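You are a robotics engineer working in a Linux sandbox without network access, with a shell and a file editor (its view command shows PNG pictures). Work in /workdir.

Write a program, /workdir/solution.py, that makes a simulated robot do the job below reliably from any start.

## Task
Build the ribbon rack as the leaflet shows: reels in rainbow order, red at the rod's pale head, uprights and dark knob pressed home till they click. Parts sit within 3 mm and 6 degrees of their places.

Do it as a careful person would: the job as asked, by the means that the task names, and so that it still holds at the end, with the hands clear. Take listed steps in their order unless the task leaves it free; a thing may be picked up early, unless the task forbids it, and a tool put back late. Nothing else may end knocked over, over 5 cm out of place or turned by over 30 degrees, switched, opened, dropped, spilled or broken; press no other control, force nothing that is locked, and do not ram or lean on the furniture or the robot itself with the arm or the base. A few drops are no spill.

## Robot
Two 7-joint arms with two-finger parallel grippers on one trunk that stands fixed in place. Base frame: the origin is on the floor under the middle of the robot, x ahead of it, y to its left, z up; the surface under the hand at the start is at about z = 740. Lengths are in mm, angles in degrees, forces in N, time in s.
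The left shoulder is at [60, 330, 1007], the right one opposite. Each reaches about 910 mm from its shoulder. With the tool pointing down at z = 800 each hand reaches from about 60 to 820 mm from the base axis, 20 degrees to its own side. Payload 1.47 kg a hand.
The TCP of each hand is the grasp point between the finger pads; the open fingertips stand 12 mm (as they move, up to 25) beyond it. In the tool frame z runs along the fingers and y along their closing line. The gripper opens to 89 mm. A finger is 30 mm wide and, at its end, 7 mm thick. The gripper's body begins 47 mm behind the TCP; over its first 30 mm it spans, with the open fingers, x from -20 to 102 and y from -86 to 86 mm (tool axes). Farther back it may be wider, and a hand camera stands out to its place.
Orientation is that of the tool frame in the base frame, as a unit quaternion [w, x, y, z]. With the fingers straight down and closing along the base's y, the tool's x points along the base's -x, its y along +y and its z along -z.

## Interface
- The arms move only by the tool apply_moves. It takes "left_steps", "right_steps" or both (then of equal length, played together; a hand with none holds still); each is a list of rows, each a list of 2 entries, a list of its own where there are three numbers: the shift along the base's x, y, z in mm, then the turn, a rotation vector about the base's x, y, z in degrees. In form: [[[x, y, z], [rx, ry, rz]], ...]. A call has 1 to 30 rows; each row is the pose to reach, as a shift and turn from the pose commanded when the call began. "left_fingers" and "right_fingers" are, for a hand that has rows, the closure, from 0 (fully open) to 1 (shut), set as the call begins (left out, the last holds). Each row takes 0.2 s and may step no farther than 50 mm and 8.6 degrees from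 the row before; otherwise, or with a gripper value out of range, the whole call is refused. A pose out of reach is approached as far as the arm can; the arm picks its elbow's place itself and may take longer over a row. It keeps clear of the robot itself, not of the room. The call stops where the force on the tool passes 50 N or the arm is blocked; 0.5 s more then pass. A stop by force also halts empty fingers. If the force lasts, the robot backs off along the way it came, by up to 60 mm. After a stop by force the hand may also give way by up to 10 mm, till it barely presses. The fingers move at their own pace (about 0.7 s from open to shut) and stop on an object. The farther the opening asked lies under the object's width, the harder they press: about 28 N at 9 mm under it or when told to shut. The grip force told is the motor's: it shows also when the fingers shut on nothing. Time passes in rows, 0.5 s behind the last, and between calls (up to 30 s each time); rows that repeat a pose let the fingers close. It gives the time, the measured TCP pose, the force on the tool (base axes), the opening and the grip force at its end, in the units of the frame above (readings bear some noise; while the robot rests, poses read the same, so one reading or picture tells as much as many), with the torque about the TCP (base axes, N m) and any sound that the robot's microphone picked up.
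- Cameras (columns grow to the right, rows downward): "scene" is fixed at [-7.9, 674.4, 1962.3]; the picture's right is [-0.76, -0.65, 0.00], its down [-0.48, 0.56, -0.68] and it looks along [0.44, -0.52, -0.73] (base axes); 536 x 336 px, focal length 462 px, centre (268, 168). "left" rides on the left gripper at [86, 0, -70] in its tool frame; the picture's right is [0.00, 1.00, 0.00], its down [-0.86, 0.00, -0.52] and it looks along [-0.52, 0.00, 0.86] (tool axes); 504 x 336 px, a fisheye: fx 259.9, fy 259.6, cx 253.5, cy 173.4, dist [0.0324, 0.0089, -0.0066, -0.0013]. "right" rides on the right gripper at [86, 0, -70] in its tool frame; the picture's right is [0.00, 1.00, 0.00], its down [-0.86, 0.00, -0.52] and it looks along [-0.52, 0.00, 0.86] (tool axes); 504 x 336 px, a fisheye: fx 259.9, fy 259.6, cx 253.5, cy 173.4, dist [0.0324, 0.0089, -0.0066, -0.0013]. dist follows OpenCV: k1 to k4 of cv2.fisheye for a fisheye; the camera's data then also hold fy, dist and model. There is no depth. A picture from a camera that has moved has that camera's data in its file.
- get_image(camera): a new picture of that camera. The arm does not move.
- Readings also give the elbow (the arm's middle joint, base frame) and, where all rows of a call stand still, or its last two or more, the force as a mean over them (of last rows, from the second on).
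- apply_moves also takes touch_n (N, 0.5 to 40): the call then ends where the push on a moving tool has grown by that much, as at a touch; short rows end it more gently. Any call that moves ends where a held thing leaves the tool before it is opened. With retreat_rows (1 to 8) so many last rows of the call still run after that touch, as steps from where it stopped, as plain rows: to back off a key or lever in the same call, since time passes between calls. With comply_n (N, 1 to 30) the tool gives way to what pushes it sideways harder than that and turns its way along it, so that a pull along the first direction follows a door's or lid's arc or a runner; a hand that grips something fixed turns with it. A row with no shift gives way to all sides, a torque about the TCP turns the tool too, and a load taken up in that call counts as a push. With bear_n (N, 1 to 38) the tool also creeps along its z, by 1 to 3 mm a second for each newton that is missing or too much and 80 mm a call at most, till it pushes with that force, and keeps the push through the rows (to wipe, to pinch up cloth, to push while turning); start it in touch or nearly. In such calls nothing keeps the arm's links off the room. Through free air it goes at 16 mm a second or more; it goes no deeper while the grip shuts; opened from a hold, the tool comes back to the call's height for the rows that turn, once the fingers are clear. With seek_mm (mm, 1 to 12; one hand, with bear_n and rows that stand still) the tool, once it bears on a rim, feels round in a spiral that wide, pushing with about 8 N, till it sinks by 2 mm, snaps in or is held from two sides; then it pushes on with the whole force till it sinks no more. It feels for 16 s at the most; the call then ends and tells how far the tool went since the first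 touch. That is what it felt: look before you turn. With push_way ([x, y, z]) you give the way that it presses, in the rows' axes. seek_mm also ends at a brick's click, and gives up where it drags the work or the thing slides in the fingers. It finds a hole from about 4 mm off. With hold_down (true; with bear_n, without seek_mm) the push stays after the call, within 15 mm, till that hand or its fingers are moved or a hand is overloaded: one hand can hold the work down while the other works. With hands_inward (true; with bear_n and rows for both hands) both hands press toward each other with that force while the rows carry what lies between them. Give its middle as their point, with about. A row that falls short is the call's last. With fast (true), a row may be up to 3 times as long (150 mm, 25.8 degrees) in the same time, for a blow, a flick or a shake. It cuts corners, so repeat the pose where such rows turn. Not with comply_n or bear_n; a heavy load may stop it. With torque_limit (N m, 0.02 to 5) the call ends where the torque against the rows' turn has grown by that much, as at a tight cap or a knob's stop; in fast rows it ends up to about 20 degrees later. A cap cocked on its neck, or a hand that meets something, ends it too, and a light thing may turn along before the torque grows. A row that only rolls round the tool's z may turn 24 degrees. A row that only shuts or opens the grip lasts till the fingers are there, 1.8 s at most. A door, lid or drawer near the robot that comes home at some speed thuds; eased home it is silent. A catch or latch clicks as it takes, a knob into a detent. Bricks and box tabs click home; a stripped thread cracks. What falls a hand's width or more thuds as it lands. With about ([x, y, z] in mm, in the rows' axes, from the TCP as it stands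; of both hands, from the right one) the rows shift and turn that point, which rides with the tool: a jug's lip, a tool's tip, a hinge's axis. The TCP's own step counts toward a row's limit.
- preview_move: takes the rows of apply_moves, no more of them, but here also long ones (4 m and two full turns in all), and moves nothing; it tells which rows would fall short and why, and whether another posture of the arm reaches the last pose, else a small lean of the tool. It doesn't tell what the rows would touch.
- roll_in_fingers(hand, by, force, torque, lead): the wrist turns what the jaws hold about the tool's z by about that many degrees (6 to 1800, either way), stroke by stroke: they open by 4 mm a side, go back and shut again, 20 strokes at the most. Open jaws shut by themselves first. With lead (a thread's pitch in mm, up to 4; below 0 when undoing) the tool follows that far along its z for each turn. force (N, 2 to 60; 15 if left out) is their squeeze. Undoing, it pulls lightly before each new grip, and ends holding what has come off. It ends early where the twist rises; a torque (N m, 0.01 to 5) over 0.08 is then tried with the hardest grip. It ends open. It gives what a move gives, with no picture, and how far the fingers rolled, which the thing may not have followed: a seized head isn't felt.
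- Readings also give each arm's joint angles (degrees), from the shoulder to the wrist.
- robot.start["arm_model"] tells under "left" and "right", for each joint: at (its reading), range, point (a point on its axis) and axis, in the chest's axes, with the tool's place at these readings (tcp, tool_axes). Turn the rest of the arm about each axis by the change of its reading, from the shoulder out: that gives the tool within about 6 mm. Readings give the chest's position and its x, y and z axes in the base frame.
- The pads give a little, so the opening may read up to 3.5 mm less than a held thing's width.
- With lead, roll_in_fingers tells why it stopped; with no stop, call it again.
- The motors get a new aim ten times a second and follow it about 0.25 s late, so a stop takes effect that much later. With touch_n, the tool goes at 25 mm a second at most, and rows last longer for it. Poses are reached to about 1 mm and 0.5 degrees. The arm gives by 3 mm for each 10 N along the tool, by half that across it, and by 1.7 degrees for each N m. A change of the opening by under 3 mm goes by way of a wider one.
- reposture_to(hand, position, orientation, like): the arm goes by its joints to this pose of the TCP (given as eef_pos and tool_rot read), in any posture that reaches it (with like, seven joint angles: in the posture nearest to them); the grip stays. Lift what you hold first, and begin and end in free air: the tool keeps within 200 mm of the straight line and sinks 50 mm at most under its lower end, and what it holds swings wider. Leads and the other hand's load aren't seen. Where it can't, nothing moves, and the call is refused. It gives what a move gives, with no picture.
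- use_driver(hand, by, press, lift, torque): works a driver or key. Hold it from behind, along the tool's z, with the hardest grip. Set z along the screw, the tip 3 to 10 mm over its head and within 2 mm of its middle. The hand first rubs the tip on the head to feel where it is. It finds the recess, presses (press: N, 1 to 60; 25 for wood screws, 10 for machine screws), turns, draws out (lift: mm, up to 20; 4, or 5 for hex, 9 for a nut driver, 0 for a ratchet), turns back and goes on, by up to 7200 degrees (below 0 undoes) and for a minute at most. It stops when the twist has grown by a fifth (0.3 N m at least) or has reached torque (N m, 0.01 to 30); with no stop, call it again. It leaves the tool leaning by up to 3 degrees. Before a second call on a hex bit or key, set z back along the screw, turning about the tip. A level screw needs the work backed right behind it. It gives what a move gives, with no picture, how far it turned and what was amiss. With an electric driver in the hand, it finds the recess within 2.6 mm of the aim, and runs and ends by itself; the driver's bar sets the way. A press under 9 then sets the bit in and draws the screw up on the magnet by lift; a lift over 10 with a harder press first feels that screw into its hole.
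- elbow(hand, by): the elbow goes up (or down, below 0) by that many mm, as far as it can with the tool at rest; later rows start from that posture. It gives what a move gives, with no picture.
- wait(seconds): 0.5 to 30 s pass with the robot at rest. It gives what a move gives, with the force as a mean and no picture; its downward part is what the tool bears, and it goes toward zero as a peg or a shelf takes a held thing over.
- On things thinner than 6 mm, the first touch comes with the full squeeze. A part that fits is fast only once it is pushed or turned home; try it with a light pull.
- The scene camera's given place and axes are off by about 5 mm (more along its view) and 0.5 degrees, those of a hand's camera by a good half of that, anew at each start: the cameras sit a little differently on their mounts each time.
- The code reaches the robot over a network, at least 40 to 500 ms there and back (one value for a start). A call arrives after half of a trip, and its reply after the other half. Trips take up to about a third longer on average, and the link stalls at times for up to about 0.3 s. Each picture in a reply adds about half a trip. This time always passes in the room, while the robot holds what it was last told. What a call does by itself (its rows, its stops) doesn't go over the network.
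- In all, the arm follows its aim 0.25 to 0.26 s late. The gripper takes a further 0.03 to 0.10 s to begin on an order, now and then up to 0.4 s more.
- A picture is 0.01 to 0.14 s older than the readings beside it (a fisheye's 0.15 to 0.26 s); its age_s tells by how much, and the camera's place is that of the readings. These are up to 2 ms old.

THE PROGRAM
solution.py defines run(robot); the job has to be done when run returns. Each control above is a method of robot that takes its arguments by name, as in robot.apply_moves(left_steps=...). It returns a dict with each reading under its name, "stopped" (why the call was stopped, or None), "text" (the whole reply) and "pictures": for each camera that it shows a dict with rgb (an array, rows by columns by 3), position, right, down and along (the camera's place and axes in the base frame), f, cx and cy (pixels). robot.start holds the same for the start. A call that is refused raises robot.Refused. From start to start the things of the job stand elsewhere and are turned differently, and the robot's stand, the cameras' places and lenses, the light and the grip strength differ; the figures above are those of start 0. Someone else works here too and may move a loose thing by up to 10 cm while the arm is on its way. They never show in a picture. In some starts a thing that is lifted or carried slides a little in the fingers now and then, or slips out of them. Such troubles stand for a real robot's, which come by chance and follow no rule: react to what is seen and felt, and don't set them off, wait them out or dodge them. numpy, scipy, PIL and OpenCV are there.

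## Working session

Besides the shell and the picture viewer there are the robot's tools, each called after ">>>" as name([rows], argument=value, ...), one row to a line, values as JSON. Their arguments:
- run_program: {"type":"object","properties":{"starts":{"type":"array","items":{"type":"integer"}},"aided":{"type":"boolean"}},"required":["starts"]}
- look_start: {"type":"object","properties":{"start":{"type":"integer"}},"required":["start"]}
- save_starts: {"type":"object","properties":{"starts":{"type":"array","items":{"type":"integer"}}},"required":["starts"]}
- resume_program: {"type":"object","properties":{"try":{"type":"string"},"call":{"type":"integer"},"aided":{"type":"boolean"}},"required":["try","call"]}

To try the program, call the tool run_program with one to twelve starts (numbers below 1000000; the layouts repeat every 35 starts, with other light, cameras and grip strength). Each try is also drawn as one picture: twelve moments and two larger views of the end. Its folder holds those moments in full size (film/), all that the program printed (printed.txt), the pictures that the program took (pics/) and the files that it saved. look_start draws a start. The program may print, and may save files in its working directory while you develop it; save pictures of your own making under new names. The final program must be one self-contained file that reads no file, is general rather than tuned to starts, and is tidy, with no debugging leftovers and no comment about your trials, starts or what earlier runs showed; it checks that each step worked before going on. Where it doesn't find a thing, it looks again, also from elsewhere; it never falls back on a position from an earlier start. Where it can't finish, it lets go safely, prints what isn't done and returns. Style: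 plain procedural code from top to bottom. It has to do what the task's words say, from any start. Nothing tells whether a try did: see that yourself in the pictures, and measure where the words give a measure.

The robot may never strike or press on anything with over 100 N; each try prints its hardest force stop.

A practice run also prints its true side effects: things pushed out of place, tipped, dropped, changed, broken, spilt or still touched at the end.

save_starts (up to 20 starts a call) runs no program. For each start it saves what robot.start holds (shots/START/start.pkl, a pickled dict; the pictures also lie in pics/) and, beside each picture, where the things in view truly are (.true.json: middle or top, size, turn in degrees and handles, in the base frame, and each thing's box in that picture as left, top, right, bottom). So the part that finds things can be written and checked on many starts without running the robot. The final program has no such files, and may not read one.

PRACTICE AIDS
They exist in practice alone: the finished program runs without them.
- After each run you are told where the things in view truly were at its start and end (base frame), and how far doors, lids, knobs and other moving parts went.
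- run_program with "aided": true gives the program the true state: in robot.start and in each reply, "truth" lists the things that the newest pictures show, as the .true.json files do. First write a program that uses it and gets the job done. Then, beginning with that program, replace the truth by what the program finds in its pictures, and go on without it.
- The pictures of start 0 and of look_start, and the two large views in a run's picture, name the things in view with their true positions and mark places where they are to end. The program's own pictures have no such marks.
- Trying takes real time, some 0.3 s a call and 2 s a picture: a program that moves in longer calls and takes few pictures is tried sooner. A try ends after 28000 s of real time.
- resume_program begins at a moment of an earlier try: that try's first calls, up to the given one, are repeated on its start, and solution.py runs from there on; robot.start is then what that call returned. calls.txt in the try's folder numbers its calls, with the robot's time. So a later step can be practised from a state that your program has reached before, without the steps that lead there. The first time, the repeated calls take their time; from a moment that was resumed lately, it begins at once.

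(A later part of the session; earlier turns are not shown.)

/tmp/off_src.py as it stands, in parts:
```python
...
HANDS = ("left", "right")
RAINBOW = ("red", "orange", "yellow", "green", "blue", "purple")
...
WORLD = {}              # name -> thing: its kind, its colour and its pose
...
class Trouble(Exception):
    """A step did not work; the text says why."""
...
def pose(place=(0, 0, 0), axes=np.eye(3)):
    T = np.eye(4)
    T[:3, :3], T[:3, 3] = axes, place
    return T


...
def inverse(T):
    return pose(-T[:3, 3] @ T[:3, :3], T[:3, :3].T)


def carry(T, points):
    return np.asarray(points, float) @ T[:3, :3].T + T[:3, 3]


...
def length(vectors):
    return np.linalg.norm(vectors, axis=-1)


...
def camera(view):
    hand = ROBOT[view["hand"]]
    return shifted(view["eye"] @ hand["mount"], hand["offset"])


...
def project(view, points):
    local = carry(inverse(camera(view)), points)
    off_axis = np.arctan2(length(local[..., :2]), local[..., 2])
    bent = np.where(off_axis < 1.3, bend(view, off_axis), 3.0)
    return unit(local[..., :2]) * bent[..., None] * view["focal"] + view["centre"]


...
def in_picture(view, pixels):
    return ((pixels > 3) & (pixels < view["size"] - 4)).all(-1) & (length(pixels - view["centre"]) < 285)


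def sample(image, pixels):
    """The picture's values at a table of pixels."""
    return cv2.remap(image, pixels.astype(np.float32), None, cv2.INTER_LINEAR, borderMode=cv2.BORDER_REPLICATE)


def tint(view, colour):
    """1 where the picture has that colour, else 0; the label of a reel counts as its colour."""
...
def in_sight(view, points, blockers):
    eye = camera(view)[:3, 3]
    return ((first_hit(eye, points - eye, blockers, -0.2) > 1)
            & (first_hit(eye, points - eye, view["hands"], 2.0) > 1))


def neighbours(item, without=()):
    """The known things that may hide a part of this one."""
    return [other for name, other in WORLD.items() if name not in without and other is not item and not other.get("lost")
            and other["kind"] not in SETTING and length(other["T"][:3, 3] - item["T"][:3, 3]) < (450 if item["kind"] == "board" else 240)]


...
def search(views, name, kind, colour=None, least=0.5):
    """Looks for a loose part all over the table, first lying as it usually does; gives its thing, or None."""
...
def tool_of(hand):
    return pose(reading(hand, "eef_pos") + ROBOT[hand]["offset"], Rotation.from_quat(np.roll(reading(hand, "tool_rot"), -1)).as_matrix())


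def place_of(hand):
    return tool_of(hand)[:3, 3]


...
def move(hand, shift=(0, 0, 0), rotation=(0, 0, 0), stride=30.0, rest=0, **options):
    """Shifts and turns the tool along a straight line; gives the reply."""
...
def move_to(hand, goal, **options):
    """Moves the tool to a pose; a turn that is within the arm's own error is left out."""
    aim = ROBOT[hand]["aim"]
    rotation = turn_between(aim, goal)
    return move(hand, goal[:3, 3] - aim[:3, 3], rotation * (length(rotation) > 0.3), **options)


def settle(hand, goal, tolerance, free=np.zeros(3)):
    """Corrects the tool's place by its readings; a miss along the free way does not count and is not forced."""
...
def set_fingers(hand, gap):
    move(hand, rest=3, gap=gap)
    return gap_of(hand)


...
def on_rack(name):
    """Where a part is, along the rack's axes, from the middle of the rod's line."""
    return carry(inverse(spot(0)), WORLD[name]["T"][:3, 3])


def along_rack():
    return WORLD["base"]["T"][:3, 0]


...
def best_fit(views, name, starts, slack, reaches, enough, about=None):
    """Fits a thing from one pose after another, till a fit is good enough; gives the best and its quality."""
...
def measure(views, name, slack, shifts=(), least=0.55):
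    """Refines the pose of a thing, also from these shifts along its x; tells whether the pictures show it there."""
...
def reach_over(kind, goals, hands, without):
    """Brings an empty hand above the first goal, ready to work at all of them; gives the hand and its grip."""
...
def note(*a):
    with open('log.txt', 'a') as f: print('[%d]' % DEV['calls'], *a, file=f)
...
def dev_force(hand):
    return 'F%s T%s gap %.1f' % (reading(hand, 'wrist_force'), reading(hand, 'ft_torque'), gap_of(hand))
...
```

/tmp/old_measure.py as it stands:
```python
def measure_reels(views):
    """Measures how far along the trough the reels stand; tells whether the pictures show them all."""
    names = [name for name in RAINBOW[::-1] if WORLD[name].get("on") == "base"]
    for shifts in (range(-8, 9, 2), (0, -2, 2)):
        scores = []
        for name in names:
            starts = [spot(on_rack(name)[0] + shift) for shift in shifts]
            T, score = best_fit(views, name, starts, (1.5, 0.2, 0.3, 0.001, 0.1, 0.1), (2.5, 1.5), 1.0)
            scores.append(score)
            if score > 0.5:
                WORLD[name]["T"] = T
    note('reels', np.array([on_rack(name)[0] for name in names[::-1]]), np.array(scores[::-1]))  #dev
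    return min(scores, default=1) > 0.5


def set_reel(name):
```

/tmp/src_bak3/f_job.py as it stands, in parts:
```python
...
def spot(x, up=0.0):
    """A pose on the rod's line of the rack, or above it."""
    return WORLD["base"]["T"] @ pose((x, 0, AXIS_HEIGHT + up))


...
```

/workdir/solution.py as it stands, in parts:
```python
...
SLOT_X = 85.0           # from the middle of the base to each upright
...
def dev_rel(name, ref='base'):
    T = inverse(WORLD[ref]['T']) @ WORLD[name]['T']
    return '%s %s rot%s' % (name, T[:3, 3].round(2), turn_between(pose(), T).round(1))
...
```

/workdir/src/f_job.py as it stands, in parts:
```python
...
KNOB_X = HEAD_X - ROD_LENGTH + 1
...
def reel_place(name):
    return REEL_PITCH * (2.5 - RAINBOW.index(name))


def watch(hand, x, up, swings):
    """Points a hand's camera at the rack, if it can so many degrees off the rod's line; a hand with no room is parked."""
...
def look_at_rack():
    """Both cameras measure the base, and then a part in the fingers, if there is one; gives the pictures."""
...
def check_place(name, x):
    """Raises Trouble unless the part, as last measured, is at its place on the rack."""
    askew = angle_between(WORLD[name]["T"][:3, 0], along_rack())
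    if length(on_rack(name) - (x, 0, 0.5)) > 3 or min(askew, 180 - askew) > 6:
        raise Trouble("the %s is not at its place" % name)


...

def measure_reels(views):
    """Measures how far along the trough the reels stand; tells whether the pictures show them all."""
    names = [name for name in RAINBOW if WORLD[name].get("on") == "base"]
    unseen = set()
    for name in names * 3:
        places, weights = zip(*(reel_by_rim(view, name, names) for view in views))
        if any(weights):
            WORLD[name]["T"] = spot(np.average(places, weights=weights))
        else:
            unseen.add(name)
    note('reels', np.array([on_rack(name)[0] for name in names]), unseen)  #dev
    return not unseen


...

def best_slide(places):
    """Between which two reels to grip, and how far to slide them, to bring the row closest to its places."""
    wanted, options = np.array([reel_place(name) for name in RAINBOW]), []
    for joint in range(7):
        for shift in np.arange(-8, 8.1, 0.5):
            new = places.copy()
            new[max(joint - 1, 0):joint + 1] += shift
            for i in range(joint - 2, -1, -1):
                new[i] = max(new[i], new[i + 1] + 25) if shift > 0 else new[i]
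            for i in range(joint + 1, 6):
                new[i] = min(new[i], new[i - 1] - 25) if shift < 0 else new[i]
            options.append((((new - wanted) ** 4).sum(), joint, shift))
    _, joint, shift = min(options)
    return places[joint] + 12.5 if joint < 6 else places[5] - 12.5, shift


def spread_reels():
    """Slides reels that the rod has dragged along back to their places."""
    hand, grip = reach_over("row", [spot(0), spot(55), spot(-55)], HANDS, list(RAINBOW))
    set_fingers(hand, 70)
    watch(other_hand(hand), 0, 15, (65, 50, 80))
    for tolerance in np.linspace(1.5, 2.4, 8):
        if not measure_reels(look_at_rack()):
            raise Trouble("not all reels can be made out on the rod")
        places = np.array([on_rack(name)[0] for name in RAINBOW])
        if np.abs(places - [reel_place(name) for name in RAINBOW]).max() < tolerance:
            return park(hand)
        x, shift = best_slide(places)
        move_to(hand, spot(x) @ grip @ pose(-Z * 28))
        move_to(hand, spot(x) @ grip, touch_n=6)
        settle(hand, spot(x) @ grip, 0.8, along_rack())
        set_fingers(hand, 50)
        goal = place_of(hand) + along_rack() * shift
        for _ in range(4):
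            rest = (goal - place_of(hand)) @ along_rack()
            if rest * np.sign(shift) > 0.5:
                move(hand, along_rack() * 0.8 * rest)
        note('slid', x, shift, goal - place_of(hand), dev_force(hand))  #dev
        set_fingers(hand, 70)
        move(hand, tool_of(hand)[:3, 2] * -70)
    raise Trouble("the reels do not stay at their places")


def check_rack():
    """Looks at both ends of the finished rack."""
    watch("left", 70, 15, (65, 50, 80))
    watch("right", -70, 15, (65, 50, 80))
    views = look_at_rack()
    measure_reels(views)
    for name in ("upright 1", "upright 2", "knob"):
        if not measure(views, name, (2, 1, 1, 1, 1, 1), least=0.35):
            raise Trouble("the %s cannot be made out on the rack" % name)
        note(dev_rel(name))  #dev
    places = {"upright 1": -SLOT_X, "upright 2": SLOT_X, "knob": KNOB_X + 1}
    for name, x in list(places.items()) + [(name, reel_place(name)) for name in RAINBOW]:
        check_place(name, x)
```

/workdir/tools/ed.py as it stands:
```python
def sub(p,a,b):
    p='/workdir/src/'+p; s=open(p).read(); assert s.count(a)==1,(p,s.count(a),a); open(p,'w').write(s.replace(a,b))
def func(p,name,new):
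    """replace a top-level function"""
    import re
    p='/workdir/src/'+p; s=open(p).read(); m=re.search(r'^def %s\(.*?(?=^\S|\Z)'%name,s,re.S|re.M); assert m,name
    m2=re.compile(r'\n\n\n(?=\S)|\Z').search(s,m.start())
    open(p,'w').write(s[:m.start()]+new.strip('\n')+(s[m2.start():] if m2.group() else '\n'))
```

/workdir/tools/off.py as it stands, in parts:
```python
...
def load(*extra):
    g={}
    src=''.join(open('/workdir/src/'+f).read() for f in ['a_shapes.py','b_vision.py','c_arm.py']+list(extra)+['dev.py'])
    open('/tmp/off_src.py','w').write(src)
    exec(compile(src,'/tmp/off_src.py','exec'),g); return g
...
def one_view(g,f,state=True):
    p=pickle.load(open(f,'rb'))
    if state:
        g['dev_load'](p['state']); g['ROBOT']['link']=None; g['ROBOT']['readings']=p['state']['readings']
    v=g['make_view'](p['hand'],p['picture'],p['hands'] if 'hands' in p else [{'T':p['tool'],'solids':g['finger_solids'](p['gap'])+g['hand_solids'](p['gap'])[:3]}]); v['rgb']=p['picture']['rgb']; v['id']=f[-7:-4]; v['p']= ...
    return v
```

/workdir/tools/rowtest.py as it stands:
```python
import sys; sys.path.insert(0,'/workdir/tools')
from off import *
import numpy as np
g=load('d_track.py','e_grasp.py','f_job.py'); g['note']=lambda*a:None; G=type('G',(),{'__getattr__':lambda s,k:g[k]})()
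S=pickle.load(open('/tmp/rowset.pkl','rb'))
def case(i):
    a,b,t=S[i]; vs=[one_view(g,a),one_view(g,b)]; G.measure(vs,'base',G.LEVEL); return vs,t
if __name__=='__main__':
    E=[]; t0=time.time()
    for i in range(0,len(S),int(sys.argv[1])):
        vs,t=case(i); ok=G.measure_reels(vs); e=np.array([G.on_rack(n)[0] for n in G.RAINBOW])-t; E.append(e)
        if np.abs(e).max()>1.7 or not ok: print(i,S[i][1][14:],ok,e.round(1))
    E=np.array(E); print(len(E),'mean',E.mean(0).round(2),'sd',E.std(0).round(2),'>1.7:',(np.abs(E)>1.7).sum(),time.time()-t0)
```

```bash
cd /workdir && export OMP_NUM_THREADS=1 OPENBLAS_NUM_THREADS=1; cat > /tmp/q.py <<'EOF'
import sys; sys.path.insert(0,'/workdir/tools')
from rowtest import *
new=g['measure_reels']; exec(open('/tmp/old_measure.py').read().rsplit('def set_reel',1)[0],g); old=g['measure_reels']
R=[]
for d in sorted(glob.glob('/workdir/runs/03[04]_*')):
    fs=sorted(glob.glob(d+'/v*.pkl')); prev=None
    for f in fs:
        if not 90<int(f[-7:-4])<400: continue
        p=pickle.load(open(f,'rb')); W=p['state']['world']; on=[n for n in G.RAINBOW if W.get(n,{}).get('on')=='base']
        if prev and prev[1]['hand']=='left' and p['hand']=='right' and int(f[-7:-4])==int(prev[0][-7:-4])+1 and p['state']['robot']['right']['load'] in G.RAINBOW and on:
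            tr={a['name']:a['centre'] for q in (prev[1],p) for a in q['truth']}
            if 'ribbon rack base' in tr and all(n+' ribbon reel' in tr for n in on):
                vs=[one_view(g,prev[0]),one_view(g,f)]; G.measure(vs,'base',G.LEVEL); W=g['WORLD']
                t=np.array([(np.array(tr[n+' ribbon reel'])-tr['ribbon rack base'])@(G.along_rack()*(1,1,0)) for n in on])
                pr=np.array([G.on_rack(n)[0] for n in on])-t; keep={n:W[n]['T'] for n in on}
                ok=new(vs[:1]); e=np.array([G.on_rack(n)[0] for n in on])-t
                R.append((len(on),pr[-1],e[-1],np.abs(e).max(),ok))
                if np.abs(e).max()>1.7 or not ok:
                    for n in on: W[n]['T']=keep[n]
                    old(vs[:1]); print(f[14:],ok,'prior',pr.round(1),'new',e.round(1),'old',(np.array([G.on_rack(n)[0] for n in on])-t).round(1),flush=True)
        prev=(f,p)
R=np.array(R)
for k in range(1,6): m=R[:,0]==k; print(k,m.sum(),'last: prior %.2f %.2f new %.2f %.2f'%(R[m,1].mean(),R[m,1].std(),R[m,2].mean(),R[m,2].std()))
EOF
timeout 570 python3 /tmp/q.py
```

```text
030_start69/v121.pkl False prior [-0.1] new [-0.1] old [-0.2]
030_start69/v181.pkl False prior [-1.1 -0.5] new [-0.5 -0.5] old [-0.5 -0.3]
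030_start70/v128.pkl False prior [0.2] new [0.2] old [0.2]
030_start70/v155.pkl False prior [0.3 0.4] new [0.1 0.4] old [0.3 0.3]
030_start71/v229.pkl False prior [-0.6] new [-0.6] old [-0.8]
030_start71/v257.pkl False prior [0.9 0.7] new [0.2 0.7] old [0.2 0.4]
030_start72/v189.pkl False prior [-0.] new [-0.] old [0.3]
030_start72/v248.pkl False prior [-0.9 -0.6] new [-0.1 -0.6] old [0.  0.1]
030_start72/v308.pkl True prior [-0.1  0.4 -0.2] new [2.2 1.9 1.9] old [2.5 2.1 1.7]
030_start73/v127.pkl False prior [0.5] new [0.5] old [0.4]
030_start73/v154.pkl False prior [0.5 0.5] new [0.1 0.5] old [0.2 0.1]
030_start74/v269.pkl False prior [-0.2] new [-0.2] old [-0.2]
030_start74/v297.pkl False prior [0.4 1.2] new [-0.1  1.2] old [0. 1.]
030_start75/v153.pkl False prior [0.2] new [0.2] old [0.]
030_start75/v180.pkl False prior [-0.4 -0.3] new [-0.6 -0.3] old [-0.4 -0.5]
030_start76/v172.pkl False prior [-0.8] new [-0.8] old [-0.5]
030_start76/v235.pkl False prior [-0.7 -0.1] new [-0.2 -0.1] old [-0.   0.1]
030_start77/v156.pkl False prior [-0.1] new [-0.1] old [-0.2]
030_start77/v182.pkl False prior [-0.3 -0.3] new [-0.5 -0.3] old [-0.5 -0.6]
030_start78/v132.pkl False prior [-0.3] new [-0.3] old [-0.4]
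030_start78/v158.pkl False prior [-0.1 -0.2] new [-0.1 -0.2] old [-0.2 -0.1]
030_start79/v224.pkl False prior [0.2] new [0.2] old [0.2]
030_start79/v256.pkl False prior [-0.3 -0.3] new [-0.3 -0.3] old [-0.3 -0.3]
030_start80/v270.pkl False prior [-0.7] new [-0.7] old [-0.7]
030_start80/v298.pkl False prior [-0.2  0.2] new [0.4 0.2] old [0.3 0.4]
034_start124/v123.pkl False prior [-0.2] new [-0.2] old [-0.3]
034_start124/v149.pkl False prior [-0.  0.] new [-0.5  0. ] old [-0.4 -0.3]
034_start124/v229.pkl True prior [-1.1 -1.1 -0.1 -0.1 -0.3] new [-1.1 -1.1 -0.3 -0.1 -1.7] old [-0.6 -0.4 -0.3 -0.3 -0.4]
034_start125/v121.pkl False prior [1.2] new [1.2] old [0.9]
034_start125/v148.pkl False prior [0.4 1.5] new [0.5 1.5] old [0.3 1.3]
034_start125/v227.pkl True prior [-0.2 -0.2 -0.2 -0.2 -0. ] new [-0.4 -0.4 -0.6 -0.4 -1.7] old [-0.2  0.  -0.2 -0.6 -0.1]
034_start126/v122.pkl False prior [0.3] new [0.3] old [-0.1]
034_start126/v147.pkl False prior [-0.3  0. ] new [-0.3  0. ] old [-0. -0.]
034_start127/v129.pkl False prior [-0.1] new [-0.1] old [-0.1]
034_start127/v157.pkl False prior [-0.3  0.1] new [-0.5  0.1] old [-0.3 -0.1]
034_start128/v125.pkl False prior [0.1] new [0.1] old [0.1]
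034_start128/v151.pkl False prior [0.5 0.3] new [0.1 0.3] old [0.2 0.2]
034_start129/v126.pkl False prior [-0.1] new [-0.1] old [-0.2]
034_start129/v151.pkl False prior [-0.4 -0.1] new [-0.1 -0.1] old [-0.6 -0.1]
034_start129/v177.pkl True prior [0.8 0.2 0.2] new [1.9 1.2 1. ] old [2.3 1.5 1.6]
034_start129/v203.pkl True prior [2.1 1.5 1.6 1.7] new [1.4 1.  0.9 1.8] old [1.9 1.4 1.6 1.4]
034_start130/v131.pkl False prior [-0.1] new [-0.1] old [-0.1]
034_start130/v161.pkl False prior [0.  0.3] new [0.3 0.3] old [-0.1  0.4]
034_start131/v132.pkl False prior [-0.1] new [-0.1] old [-0.5]
034_start131/v161.pkl False prior [-0.4  0.6] new [-0.6  0.6] old [-0.4  0.5]
034_start132/v126.pkl False prior [0.4] new [0.4] old [0.3]
034_start132/v158.pkl False prior [0.6 0.5] new [0.4 0.5] old [0.6 0.6]
034_start133/v130.pkl False prior [-0.4] new [-0.4] old [-0.4]
034_start133/v155.pkl False prior [-0.1 -0.5] new [-0.3 -0.5] old [-0.4 -0.7]
034_start134/v130.pkl False prior [-0.7] new [-0.7] old [-0.8]
034_start134/v157.pkl False prior [-0.2  0.4] new [-0.4  0.4] old [-0.5  0.1]
034_start134/v240.pkl True prior [ 0.4  0.1  0.1 -0.6  0.3] new [ 0.2 -0.1 -0.6 -0.8 -1.9] old [ 0.3  0.2  0.1 -1.2 -0. ]
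034_start135/v125.pkl False prior [-0.2] new [-0.2] old [-0.3]
034_start135/v152.pkl False prior [-0.7  0. ] new [-0.6  0. ] old [-0.9 -0.1]
034_start135/v236.pkl True prior [-0.6  0.1  0.1 -0.4 -0.6] new [-0.8 -0.1 -0.4 -0.6 -1.8] old [-0.4  0.3 -0.1 -0.6 -0.8]
1 24 last: prior -0.06 0.44 new -0.06 0.44
2 24 last: prior 0.16 0.51 new 0.16 0.51
3 24 last: prior 0.09 0.50 new 0.37 0.75
4 24 last: prior 0.46 0.73 new 0.29 0.63
5 22 last: prior 0.60 0.64 new -0.80 0.65
```

```bash
cd /workdir && export OMP_NUM_THREADS=1 OPENBLAS_NUM_THREADS=1; python3 - <<'EOF'
import sys,re; sys.path.insert(0,'tools')
from ed import *
s=open('src/f_job.py').read()
m=re.search(r'def reel_by_rim.*?\n\n\n(?=def measure_reels)',s,re.S); open('src/f_job.py','w').write(s[:m.start()]+s[m.end():])
func('f_job.py','measure_reels','''
def measure_reels(views):
    """Measures how far along the trough the reels stand that have been set into it."""
    names = [name for name in RAINBOW[::-1] if WORLD[name].get("on") == "base"]
    for shifts in (range(-8, 9, 2), (0, -2, 2)):
        for name in names:
            starts = [spot(on_rack(name)[0] + shift) for shift in shifts]
            T, score = best_fit(views, name, starts, (1.5, 0.2, 0.3, 0.001, 0.1, 0.1), (2.5, 1.5), 1.0)
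            if score > 0.5:
                WORLD[name]["T"] = T
    note('reels', np.array([on_rack(name)[0] for name in names[::-1]]))  #dev
''')
sub('f_job.py','''def best_slide(''','''def look_from_ends():
    """Both cameras look at the rack, each from its own end; gives the pictures."""
    for hand in sorted(HANDS, key=lambda hand: length(place_of(hand) - spot(0)[:3, 3])):
        watch(hand, 70 if hand == "left" else -70, 15, (65, 50, 80))
    return look_at_rack()


def reel_by_rim(view, name):
    """Where along the rod a picture puts a reel, and the weight of that: the reel's colour ends at its far rim."""
    x, eye = on_rack(name)[0], carry(inverse(spot(0)), camera(view)[:3, 3])
    side, steps = 1 if x > eye[0] else -1, np.arange(-4, 24.1, 0.25)
    angles = np.arctan2(eye[2], eye[1]) + np.radians(np.linspace(-45, 45, 19))[:, None]
    points = carry(spot(x), np.stack(np.broadcast_arrays(side * steps, 28 * np.cos(angles), 28 * np.sin(angles)), -1))
    pixels = project(view, points)
    clear = in_sight(view, points.reshape(-1, 3), neighbours(WORLD[name], RAINBOW)).reshape(len(angles), -1)
    pixels = pixels[(clear & in_picture(view, pixels)).all(1)]
    if len(pixels) < 4 or sample(tint(view, name), pixels[:, steps < 4]).mean() < 0.5:
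        return x, 0.0
    colours = sample(view["contrast"], pixels)[..., 1:].mean(0)
    beyond = np.median(colours[steps > 20], 0) if 0 <= RAINBOW.index(name) - side < 6 else (1, 1)   # the next reel, or wood
    own = colours @ (beyond[1], -beyond[0])
    rim = steps[(own / np.median(own[steps < 4]) > 0.35) & (steps < 21)].max()
    off = length(eye[1:]) - 28
    return x + side * (rim - 12.6), (off / (off ** 2 + (x + 12.5 * side - eye[0]) ** 2)) ** 2


def measure_row(views):
    """Measures how far along the rod the reels stand, and gives that."""
    for name in RAINBOW * 3:
        places, weights = zip(*(reel_by_rim(view, name) for view in views))
        if not any(weights):
            measure_reels(views)
            raise Trouble("the %s reel cannot be made out on the rod" % name)
        WORLD[name]["T"] = spot(np.average(places, weights=weights))
    note('row', np.array([on_rack(name)[0] for name in RAINBOW]), 'eyes', [carry(inverse(spot(0)), camera(v)[:3, 3]).round() for v in views])  #dev
    return np.array([on_rack(name)[0] for name in RAINBOW])


def best_slide(''')
func('f_job.py','spread_reels','''
def spread_reels():
    """Slides reels that the rod has dragged along back to their places."""
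    for tolerance in np.linspace(1.5, 2.2, 8):
        places = measure_row(look_from_ends())
        if np.abs(places - [reel_place(name) for name in RAINBOW]).max() < tolerance:
            return
        x, shift = best_slide(places)
        hand, grip = reach_over("row", [spot(x)], HANDS, list(RAINBOW))
        set_fingers(hand, 70)
        move_to(hand, spot(x) @ grip @ pose(-Z * 28))
        move_to(hand, spot(x) @ grip, touch_n=6)
        settle(hand, spot(x) @ grip, 0.8, along_rack())
        set_fingers(hand, 50)
        goal = place_of(hand) + along_rack() * shift
        for _ in range(4):
            rest = (goal - place_of(hand)) @ along_rack()
            if rest * np.sign(shift) > 0.35:
                move(hand, along_rack() * 0.8 * rest)
        note('slid', hand, x, shift, goal - place_of(hand), dev_force(hand))  #dev
        set_fingers(hand, 70)
        move(hand, tool_of(hand)[:3, 2] * -70)
    raise Trouble("the reels do not stay at their places")
''')
s=open('src/f_job.py').read(); print(s[s.index('def check_rack'):])
EOF
```

```text
def check_rack():
    """Looks at both ends of the finished rack."""
    watch("left", 70, 15, (65, 50, 80))
    watch("right", -70, 15, (65, 50, 80))
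    views = look_at_rack()
    measure_reels(views)
    for name in ("upright 1", "upright 2", "knob"):
        if not measure(views, name, (2, 1, 1, 1, 1, 1), least=0.35):
            raise Trouble("the %s cannot be made out on the rack" % name)
        note(dev_rel(name))  #dev
    places = {"upright 1": -SLOT_X, "upright 2": SLOT_X, "knob": KNOB_X + 1}
    for name, x in list(places.items()) + [(name, reel_place(name)) for name in RAINBOW]:
        check_place(name, x)
```

```bash
cd /workdir; cat src/f_job.py
```

```text
# ---------------------------------------------------------------- the steps of the leaflet

HEAD_X = SLOT_X + 6                 # where the rod's head meets its upright
MOUTH_X = HEAD_X + ROD_LENGTH       # where the head is as the tip comes to the first hole
KNOB_X = HEAD_X - ROD_LENGTH + 1
LAST_FREE_X = 14.0                  # a reel set down farther on would bring the hand's camera on the near upright


def reel_place(name):
    return REEL_PITCH * (2.5 - RAINBOW.index(name))


def watch(hand, x, up, swings):
    """Points a hand's camera at the rack, if it can so many degrees off the rod's line; a hand with no room is parked."""
    side = 1 if hand == "left" else -1
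    if gap_of(hand) < 80:
        set_fingers(hand, OPEN)
    ROBOT[hand]["ahead"] = []
    for far, angles in ((215, swings), (295, swings), (250, (40, 20, 60, 0, 80, 100))):
        azimuths = [heading(-side * along_rack()) + side * angle for angle in angles]
        if aim_camera(hand, spot(x, up)[:3, 3], far, azimuths, (55, 45), 18):
            return
    park(hand)


def look_at_rack():
    """Both cameras measure the base, and then a part in the fingers, if there is one; gives the pictures."""
    views = look(*HANDS)
    busy = [hand for hand in HANDS if ROBOT[hand]["load"]]
    for hand in busy:
        check_hold(hand)
    if not measure(views, "base", LEVEL):
        raise Trouble("the base is not where it was")
    for hand in busy:
        measure_load(hand, views)
    return views


def line_up(hand, goal, way):
    """Brings the load to the goal till it is on the line through it."""
    move_to(hand, tool_for(hand, goal), touch_n=6)
    settle(hand, tool_for(hand, goal), 0.55, way)
    check_hold(hand)


def check_room(hand, goal, without=()):
    """After a slide in the fingers, the hand may no longer fit where the load has to go."""
    if np.min(hand_room([tool_for(hand, goal)], gap_of(hand), [ROBOT[hand]["load"], *without])) < 0.3:
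        raise Trouble("the %s lies badly in the fingers" % ROBOT[hand]["load"])


def site_cost(T):
    """How hard the hardest step would be for the arms with the base at this pose."""
    parts = [name for name, item in WORLD.items() if item["kind"] in ("base", "upright", "reel", "rod", "knob")]
    jobs = (("left", "upright", [-SLOT_X]), ("right", "reel", [LAST_FREE_X]),
            ("left", "rod", [MOUTH_X + 15, MOUTH_X - 115]), ("right", "knob", [KNOB_X - 25]))
    return max(goal_costs(hand, grips_of(kind), [T @ pose((x, 0, AXIS_HEIGHT)) for x in xs], parts)[1].min()
               for hand, kind, xs in jobs)


def set_base():
    """Leaves the base where it stands level and both arms can work on it; else moves it to such a place."""
    base = WORLD["base"]
    if base["T"][1, 0] < 0 and not any(ROBOT[hand]["load"] for hand in HANDS):
        base["T"] = base["T"] @ turn(Z, 180)
    stands = angle_between(base["T"][:3, 2], Z) < 1 and abs(base["T"][2, 3] - WORLD["board"]["T"][2, 3]) < 3
    if stands and site_cost(base["T"]) < 35:
        return
    sites = [(cost + length(T[:3, 3] - base["T"][:3, 3]) / 60 + angle_between(T[:3, 0], Y) / 10, T)
             for cost, T in free_places("base", [turn(Z, angle) for angle in (0, -15, 15)], (640, 50))]
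    sites = [(cost + site_cost(T), T) for cost, T in sorted(sites, key=lambda site: site[0])[:5]]
    cost, goal = min(sites, key=lambda site: site[0], default=(1000, None))
    note('site', cost, dev_pose(goal))  #dev
    if cost >= 1000:
        raise Trouble("there is no free place for the base")
    hand = take("base", [goal], {"left": 0, "right": 0})
    put_down(hand, goal)
    base["T"] = goal
    watch(other_hand(hand), 0, 0, (35, 20, 50))
    look_at_rack()
    park(hand)


def fit_upright(name, x):
    """Presses an upright into its slot till it clicks; if need be, the shut fingertips press it home."""
    if WORLD[name].get("on") != "base":
        hand = take(name, [spot(x, 65), spot(x)], {"left": 0, "right": 25})
        bring(hand, spot(x, 65))
        watch(other_hand(hand), x, 20, (35, 20, 50))
        look_at_rack()
        check_room(hand, spot(x))
        move_to(hand, tool_for(hand, spot(x, 36)))
        clicks = ROBOT["clicks"]
        line_up(hand, spot(x, 19), Z)
        press(hand, -Z, 16, seek_mm=3)
        if ROBOT["clicks"] == clicks and on_rack(name)[2] > 9:
            raise Trouble("the %s did not find its slot" % name)
        release(hand, "base", 18)
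        WORLD[name]["T"] = spot(x, 1)
        move(hand, Z * 55)
        if ROBOT["clicks"] == clicks:
            set_fingers(hand, 0)
            move(hand, rest=15, bear_n=25, push_way=[0, 0, -1])
            move(hand, Z * 30)
        if ROBOT["clicks"] == clicks:
            WORLD[name].pop("on")
            raise Trouble("the %s did not click into its slot" % name)
        move(hand, Z * 15)
    measure(look_at_rack(), name, (3, 3, 3, 2, 2, 2))
    note(dev_rel(name))  #dev
    check_place(name, x)


def check_place(name, x):
    """Raises Trouble unless the part, as last measured, is at its place on the rack."""
    askew = angle_between(WORLD[name]["T"][:3, 0], along_rack())
    if length(on_rack(name) - (x, 0, 0.5)) > 3 or min(askew, 180 - askew) > 6:
        raise Trouble("the %s is not at its place" % name)


def measure_reels(views):
    """Measures how far along the trough the reels stand that have been set into it."""
    names = [name for name in RAINBOW[::-1] if WORLD[name].get("on") == "base"]
    for shifts in (range(-8, 9, 2), (0, -2, 2)):
        for name in names:
            starts = [spot(on_rack(name)[0] + shift) for shift in shifts]
            T, score = best_fit(views, name, starts, (1.5, 0.2, 0.3, 0.001, 0.1, 0.1), (2.5, 1.5), 1.0)
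            if score > 0.5:
                WORLD[name]["T"] = T
    note('reels', np.array([on_rack(name)[0] for name in names[::-1]]))  #dev


def set_reel(name):
    """Stands a reel in the trough; the first two are pushed to their places by the next."""
    number = RAINBOW.index(name)
    if number and WORLD[RAINBOW[number - 1]].get("on") != "base":
        set_reel(RAINBOW[number - 1])
    final = min(LAST_FREE_X, reel_place("red") + 0.5 - 25 * number)
    above = spot(final - 10 * (number < 3), 75)
    hand = take(name, [above, spot(final)], {"right": 0})
    bring(hand, above)
    watch("left", -20, 45, (35, 20, 50))
    measure_reels(look_at_rack()[:1])
    before = on_rack(RAINBOW[number - 1])[0] if number else final + 28.5
    x = max(before - 28.5, (before - 12.5 - (SLOT_X - 6)) / 2)
    check_room(hand, spot(max(x, final)), RAINBOW)
    for aside in (0, -2.5, 2.5):
        line_up(hand, spot(x + aside, 62), Z)
        press(hand, -Z, 8, 62)
        if on_rack(name)[2] > 3.5:
            measure_load(hand, look(*HANDS))
        if on_rack(name)[2] < 3.5:
            break
        move(hand, Z * 5)
    else:
        raise Trouble("the %s reel did not go down into the trough" % name)
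    if 0 < number < 5:
        move(hand, Z * 3)
        if final - x > 4:
            move_to(hand, tool_for(hand, spot(final - 3, 2.5)), touch_n=8)
        settle(hand, tool_for(hand, spot(final, 2)), 0.8, Z)
        press(hand, -Z, 5)
    x = on_rack(name)[0]
    for other in RAINBOW[number::-1]:
        x = max(x + 25 * (other != name), on_rack(other)[0])
        WORLD[other]["T"] = spot(x)
    release(hand, "base", 13)
    move(hand, Z * 85)
    if not measure(look("left"), name, (3, 1, 1, 0.001, 1, 1), (-3, 3), 0.45):
        WORLD[name].pop("on")
        raise Trouble("the %s reel does not stand in the trough" % name)


def thread_rod(hand):
    """Pushes the rod in lightly; the hand circles a little, so that the tip finds each hole. Tells whether it went in."""
    across = WORLD["base"]["T"][:3, 1:3]
    aim = tool_for(hand, spot(MOUTH_X, 1.2))[:3, 3]
    for _ in range(6):
        far = on_rack("rod")[0] - (MOUTH_X - 112)
        if far < 5:
            return True
        angles = np.radians(60) * np.arange(int(np.clip(far / 2.5, 6, 28)))
        circling = np.r_[1.5 * np.c_[np.cos(angles), np.sin(angles)], np.zeros((2, 2))]
        play(hand, [(across @ way, np.zeros(3)) for way in circling + (aim - place_of(hand)) @ across],
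             bear_n=4, push_way=(-along_rack()).tolist())
        ROBOT[hand]["aim"] = tool_of(hand)
        note('thread', dev_rel('rod'), dev_force(hand))  #dev
        check_hold(hand)
        aim = aim + 0.3 * across @ (reading(hand, "wrist_force") @ across)
    return False


def start_rod():
    """Threads the rod as far as the fingers can hold it."""
    if not ROBOT["left"]["load"] and in_line(WORLD["rod"]["T"], -ROD_LENGTH):
        WORLD["rod"]["on"] = "base"
        return
    hand = take("rod", [spot(MOUTH_X + 15), spot(MOUTH_X - 112)], {"left": 0})
    bring(hand, spot(MOUTH_X + 15, 45))
    watch("right", 115, 5, (60, 45, 75))
    look_at_rack()
    check_room(hand, spot(MOUTH_X - 115))
    move_to(hand, tool_for(hand, spot(MOUTH_X + 12, 1)))
    for _ in range(3):
        look_at_rack()
        line_up(hand, spot(min(MOUTH_X, on_rack("rod")[0]) + 4, 1), along_rack())
        if thread_rod(hand):
            break
    else:
        move(hand, along_rack() * (MOUTH_X + 15 - on_rack("rod")[0]), stride=10, touch_n=8)
        look_at_rack()
        if on_rack("rod")[0] > MOUTH_X + 5:
            raise Trouble("the rod does not go through the holes")
    release(hand, "base", 40)
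    move(hand, Z * 55)


def measure_rod(views):
    return measure(views, "rod", (3, 1, 1, 0.001, 0.5, 0.5), (4, -4, 9, 15), 0.45)


def push_rod_home():
    """Pushes the rod on by its head till that meets the upright."""
    set_fingers("left", 0)
    hand, tips = reach_over("head", [spot(on_rack("rod")[0] + 28), spot(HEAD_X + 16)], ["left"], ["rod"])
    watch("right", 115, 5, (60, 45, 75))
    if not measure_rod(look_at_rack()):
        raise Trouble("the rod cannot be made out in the rack")
    move_to(hand, spot(on_rack("rod")[0] + 28, 30) @ tips)
    move_to(hand, spot(on_rack("rod")[0] + 28) @ tips, touch_n=6)
    for touch in (6, 8, 10):
        move_to(hand, spot(HEAD_X + 16) @ tips, touch_n=touch)
        if length(place_of(hand) - (spot(HEAD_X + 16) @ tips)[:3, 3]) < 3:
            break
    head = tool_of(hand) @ inverse(tips) @ pose(-16 * X)
    WORLD["rod"]["T"] = spot(np.clip((inverse(spot(0)) @ head)[0, 3], HEAD_X, on_rack("rod")[0]), 0.5)
    move(hand, along_rack() * 20 + Z * 20)
    views = look_at_rack()
    move(hand, Z * 50)
    ROBOT[hand]["ahead"] = []
    measure_rod(views)
    note('pushed to', (inverse(spot(0)) @ head)[0, 3], dev_rel("rod"))  #dev
    if (inverse(spot(0)) @ head)[0, 3] > HEAD_X + 5 or on_rack("rod")[0] > HEAD_X + 8:
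        raise Trouble("the rod did not go all the way through")
    WORLD["rod"]["T"] = spot(HEAD_X + 1, 0.5)


def fit_knob():
    """Presses the knob on the rod's tip till it clicks, while the left fingertips back the rod's head."""
    hand = take("knob", [spot(KNOB_X - 25), spot(KNOB_X)], {"right": 0})
    bring(hand, spot(KNOB_X - 30, 45))
    watch("left", -100, 25, (70, 55, 85))
    look_at_rack()
    check_room(hand, spot(KNOB_X))
    set_fingers("left", 0)
    _, tips = reach_over("head", [spot(HEAD_X + 16 + 20), spot(HEAD_X + 16)], ["left"], ["rod"])
    move_to("left", spot(HEAD_X + 16 + 10) @ tips)
    move_to("left", spot(HEAD_X + 16) @ tips, touch_n=3)
    clicks = ROBOT["clicks"]
    try:
        move_to(hand, tool_for(hand, spot(KNOB_X - 22, 0.5)))
        line_up(hand, spot(KNOB_X - 14, 0.5), along_rack())
        press(hand, along_rack(), 14, seek_mm=3)
        if ROBOT["clicks"] == clicks:
            press(hand, along_rack(), 22, 10)
        if ROBOT["clicks"] > clicks:
            release(hand, "base", 20)
            WORLD["knob"]["T"] = spot(KNOB_X + 1, 0.5)
    finally:
        move(hand, -along_rack() * 28, stride=14)
        move("left", along_rack() * 20 + Z * 20)
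        ROBOT["left"]["ahead"] = []
    if ROBOT["clicks"] == clicks:
        raise Trouble("the knob did not click on the rod")
    move(hand, Z * 60)
    move("left", Z * 60)


def look_from_ends():
    """Both cameras look at the rack, each from its own end; gives the pictures."""
    for hand in sorted(HANDS, key=lambda hand: length(place_of(hand) - spot(0)[:3, 3])):
        watch(hand, 70 if hand == "left" else -70, 15, (65, 50, 80))
    return look_at_rack()


def reel_by_rim(view, name):
    """Where along the rod a picture puts a reel, and the weight of that: the reel's colour ends at its far rim."""
    x, eye = on_rack(name)[0], carry(inverse(spot(0)), camera(view)[:3, 3])
    side, steps = 1 if x > eye[0] else -1, np.arange(-4, 24.1, 0.25)
    angles = np.arctan2(eye[2], eye[1]) + np.radians(np.linspace(-45, 45, 19))[:, None]
    points = carry(spot(x), np.stack(np.broadcast_arrays(side * steps, 28 * np.cos(angles), 28 * np.sin(angles)), -1))
    pixels = project(view, points)
    clear = in_sight(view, points.reshape(-1, 3), neighbours(WORLD[name], RAINBOW)).reshape(len(angles), -1)
    pixels = pixels[(clear & in_picture(view, pixels)).all(1)]
    if len(pixels) < 4 or sample(tint(view, name), pixels[:, steps < 4]).mean() < 0.5:
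        return x, 0.0
    colours = sample(view["contrast"], pixels)[..., 1:].mean(0)
    beyond = np.median(colours[steps > 20], 0) if 0 <= RAINBOW.index(name) - side < 6 else (1, 1)   # the next reel, or wood
    own = colours @ (beyond[1], -beyond[0])
    rim = steps[(own / np.median(own[steps < 4]) > 0.35) & (steps < 21)].max()
    off = length(eye[1:]) - 28
    return x + side * (rim - 12.6), (off / (off ** 2 + (x + 12.5 * side - eye[0]) ** 2)) ** 2


def measure_row(views):
    """Measures how far along the rod the reels stand, and gives that."""
    for name in RAINBOW * 3:
        places, weights = zip(*(reel_by_rim(view, name) for view in views))
        if not any(weights):
            measure_reels(views)
            raise Trouble("the %s reel cannot be made out on the rod" % name)
        WORLD[name]["T"] = spot(np.average(places, weights=weights))
    note('row', np.array([on_rack(name)[0] for name in RAINBOW]), 'eyes', [carry(inverse(spot(0)), camera(v)[:3, 3]).round() for v in views])  #dev
    return np.array([on_rack(name)[0] for name in RAINBOW])


def best_slide(places):
    """Between which two reels to grip, and how far to slide them, to bring the row closest to its places."""
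    wanted, options = np.array([reel_place(name) for name in RAINBOW]), []
    for joint in range(7):
        for shift in np.arange(-8, 8.1, 0.5):
            new = places.copy()
            new[max(joint - 1, 0):joint + 1] += shift
            for i in range(joint - 2, -1, -1):
                new[i] = max(new[i], new[i + 1] + 25) if shift > 0 else new[i]
            for i in range(joint + 1, 6):
                new[i] = min(new[i], new[i - 1] - 25) if shift < 0 else new[i]
            options.append((((new - wanted) ** 4).sum(), joint, shift))
    _, joint, shift = min(options)
    return places[joint] + 12.5 if joint < 6 else places[5] - 12.5, shift


def spread_reels():
    """Slides reels that the rod has dragged along back to their places."""
    for tolerance in np.linspace(1.5, 2.2, 8):
        places = measure_row(look_from_ends())
        if np.abs(places - [reel_place(name) for name in RAINBOW]).max() < tolerance:
            return
        x, shift = best_slide(places)
        hand, grip = reach_over("row", [spot(x)], HANDS, list(RAINBOW))
        set_fingers(hand, 70)
        move_to(hand, spot(x) @ grip @ pose(-Z * 28))
        move_to(hand, spot(x) @ grip, touch_n=6)
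        settle(hand, spot(x) @ grip, 0.8, along_rack())
        set_fingers(hand, 50)
        goal = place_of(hand) + along_rack() * shift
        for _ in range(4):
            rest = (goal - place_of(hand)) @ along_rack()
            if rest * np.sign(shift) > 0.35:
                move(hand, along_rack() * 0.8 * rest)
        note('slid', hand, x, shift, goal - place_of(hand), dev_force(hand))  #dev
        set_fingers(hand, 70)
        move(hand, tool_of(hand)[:3, 2] * -70)
    raise Trouble("the reels do not stay at their places")


def check_rack():
    """Looks at both ends of the finished rack."""
    watch("left", 70, 15, (65, 50, 80))
    watch("right", -70, 15, (65, 50, 80))
    views = look_at_rack()
    measure_reels(views)
    for name in ("upright 1", "upright 2", "knob"):
        if not measure(views, name, (2, 1, 1, 1, 1, 1), least=0.35):
            raise Trouble("the %s cannot be made out on the rack" % name)
        note(dev_rel(name))  #dev
    places = {"upright 1": -SLOT_X, "upright 2": SLOT_X, "knob": KNOB_X + 1}
    for name, x in list(places.items()) + [(name, reel_place(name)) for name in RAINBOW]:
        check_place(name, x)
```

```bash
cd /workdir; cat src/g_run.py; cat tools/build.sh tools/final.sh; wc -l src/*.py
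```

```text
# ---------------------------------------------------------------- the job

def recover(part, again):
    """Gets the hands clear after a trouble and finds the things again; a load that failed twice is put back."""
    for hand in HANDS:
        load = ROBOT[hand]["load"]
        if load and not holding(hand):
            WORLD[load].update(lost=True, last=WORLD[load]["T"], T=pose())
            ROBOT[hand]["load"] = None
        elif not load and 5 < gap_of(hand) < OPEN - 12 and reading(hand, "grip_force") > 5:
            set_fingers(hand, gap_of(hand) + 12)
        rise(hand, 150)
        if ROBOT[hand]["load"] and again:
            put_down(hand, *ROBOT[hand]["origin"])
        if not ROBOT[hand]["load"]:
            ROBOT[hand]["ahead"] = []
            set_fingers(hand, OPEN)
    take_stock(part)


def persist(part, step, *arguments):
    """Does a step, in up to nine tries."""
    had_load = False
    for attempt in range(9):
        try:
            if attempt:
                loaded = any(ROBOT[hand]["load"] for hand in HANDS)
                again, had_load = loaded and had_load, loaded and not had_load
                recover(part, again)
            return step(*arguments)
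        except (Trouble, ROBOT["link"].Refused) as trouble:
            last = trouble
            print("Trouble with the %s: %s" % (part, trouble))
            note('TROUBLE', part, trouble)  #dev
    raise Trouble(str(last))


def clear_hands():
    """Sets down what is still held and takes both hands away."""
    for hand in HANDS:
        try:
            if ROBOT[hand]["load"] and holding(hand):
                rise(hand, 150)
                put_down(hand, *ROBOT[hand]["origin"])
            ROBOT[hand]["load"] = None
            park(hand)
        except (Trouble, ROBOT["link"].Refused) as trouble:
            print("The %s hand is not clear: %s" % (hand, trouble))


def run(robot):
    connect(robot)
    steps = [("base", set_base), ("upright 2", fit_upright, "upright 2", SLOT_X), ("upright 1", fit_upright, "upright 1", -SLOT_X)]
    steps += [(name, set_reel, name) for name in RAINBOW]
    steps += [("rod", start_rod), ("rod", push_rod_home), ("knob", fit_knob), ("base", spread_reels), ("base", check_rack)]
    try:
        if "BLOB" in globals():  #dev
            dev_resume(robot, BLOB); steps = steps[len(steps) - ROBOT["left_over"]:]; DEV["skip"] = len(steps[ONLY:]); steps = steps[:ONLY]  #dev
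        else:  #dev
            survey()  #dev
        #final survey()
        while steps:
            ROBOT["left_over"] = len(steps) + DEV.get("skip", 0); dev_save('s%02d' % (14 - ROBOT["left_over"]))  #dev
            persist(*steps[0])
            steps.pop(0)
        print("The ribbon rack is built.")
    except (Trouble, robot.Refused) as trouble:
        print("Not done: %s; %s." % (", ".join("%s (%s)" % (step[1].__name__, step[0]) for step in steps), trouble))
    clear_hands()
    dev_report()  #dev
#!/bin/bash
# dev build: build.sh [blob.py]
cd /workdir/src; cat a_shapes.py b_vision.py c_arm.py dev.py d_track.py e_grasp.py f_job.py g_run.py "$@" > ../solution.py; python3 -m py_compile ../solution.py; rm -rf ../__pycache__
#!/bin/bash
# final build: no development lines
cd /workdir/src
cat a_shapes.py b_vision.py c_arm.py d_track.py e_grasp.py f_job.py g_run.py | grep -v '#dev$' | sed 's/#final //' > ../solution.py
cd ..; python3 -m py_compile solution.py; rm -rf __pycache__
grep -n 'note(\|dev_\|#dev\|open(' solution.py; wc -l solution.py
python3 - <<'PY'
import ast,re
s=open('/workdir/solution.py').read()
t=ast.parse(s)
names=[n.name for n in t.body if isinstance(n,ast.FunctionDef)]+[x.id for n in t.body if isinstance(n,ast.Assign) for tg in n.targets for x in ast.walk(tg) if isinstance(x,ast.Name)]
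for n in names:
    if len(re.findall(r'\b'+n+r'\b',s))<2: print('unused',n)
print('longest line',max(map(len,s.splitlines())))
PY
   272 src/a_shapes.py
   409 src/b_vision.py
     3 src/blob.py
   348 src/c_arm.py
   248 src/d_track.py
    54 src/dev.py
   287 src/e_grasp.py
   371 src/f_job.py
    72 src/g_run.py
    20 src/t_drop.py
    30 src/t_drop2.py
    19 src/t_drop3.py
    12 src/t_hide.py
    31 src/t_rod.py
    20 src/t_survey.py
    35 src/t_up.py
    16 src/t_x.py
  2247 total
```

```bash
cd /workdir; python3 - <<'EOF'
import sys; sys.path.insert(0,'tools')
from ed import *
func('src/f_job.py','check_rack','''def check_rack():
    """Checks the uprights and the knob on the finished rack."""
    views = look_from_ends()
    for name, x in (("upright 1", -SLOT_X), ("upright 2", SLOT_X), ("knob", KNOB_X + 1)):
        if not measure(views, name, (2, 1, 1, 1, 1, 1), least=0.35):
            raise Trouble("the %s cannot be made out on the rack" % name)
        note(dev_rel(name))  #dev
        check_place(name, x)
''')
EOF
tail -15 src/f_job.py; tools/build.sh; wc -l solution.py; cat tools/ed.py; ls runs | tail -15
```

```text
def check_rack():
    """Looks at both ends of the finished rack."""
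    watch("left", 70, 15, (65, 50, 80))
    watch("right", -70, 15, (65, 50, 80))
    views = look_at_rack()
    measure_reels(views)
    for name in ("upright 1", "upright 2", "knob"):
        if not measure(views, name, (2, 1, 1, 1, 1, 1), least=0.35):
            raise Trouble("the %s cannot be made out on the rack" % name)
        note(dev_rel(name))  #dev
    places = {"upright 1": -SLOT_X, "upright 2": SLOT_X, "knob": KNOB_X + 1}
    for name, x in list(places.items()) + [(name, reel_place(name)) for name in RAINBOW]:
        check_place(name, x)
2061 solution.py
def sub(p,a,b):
    p='/workdir/src/'+p; s=open(p).read(); assert s.count(a)==1,(p,s.count(a),a); open(p,'w').write(s.replace(a,b))
def func(p,name,new):
    """replace a top-level function"""
    import re
    p='/workdir/src/'+p; s=open(p).read(); m=re.search(r'^def %s\(.*?(?=^\S|\Z)'%name,s,re.S|re.M); assert m,name
    m2=re.compile(r'\n\n\n(?=\S)|\Z').search(s,m.start())
    open(p,'w').write(s[:m.start()]+new.strip('\n')+(s[m2.start():] if m2.group() else '\n'))
033_start15
033_start33
033_start6
034_start124
034_start125
034_start126
034_start127
034_start128
034_start129
034_start130
034_start131
034_start132
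034_start133
034_start134
034_start135Traceback (most recent call last):
  File "<stdin>", line 3, in <module>
  File "/workdir/tools/ed.py", line 6, in func
    p='/workdir/src/'+p; s=open(p).read(); m=re.search(r'^def %s\(.*?(?=^\S|\Z)'%name,s,re.S|re.M); assert m,name
                           ~~~~^^^
FileNotFoundError: [Errno 2] No such file or directory: '/workdir/src/src/f_job.py'
```

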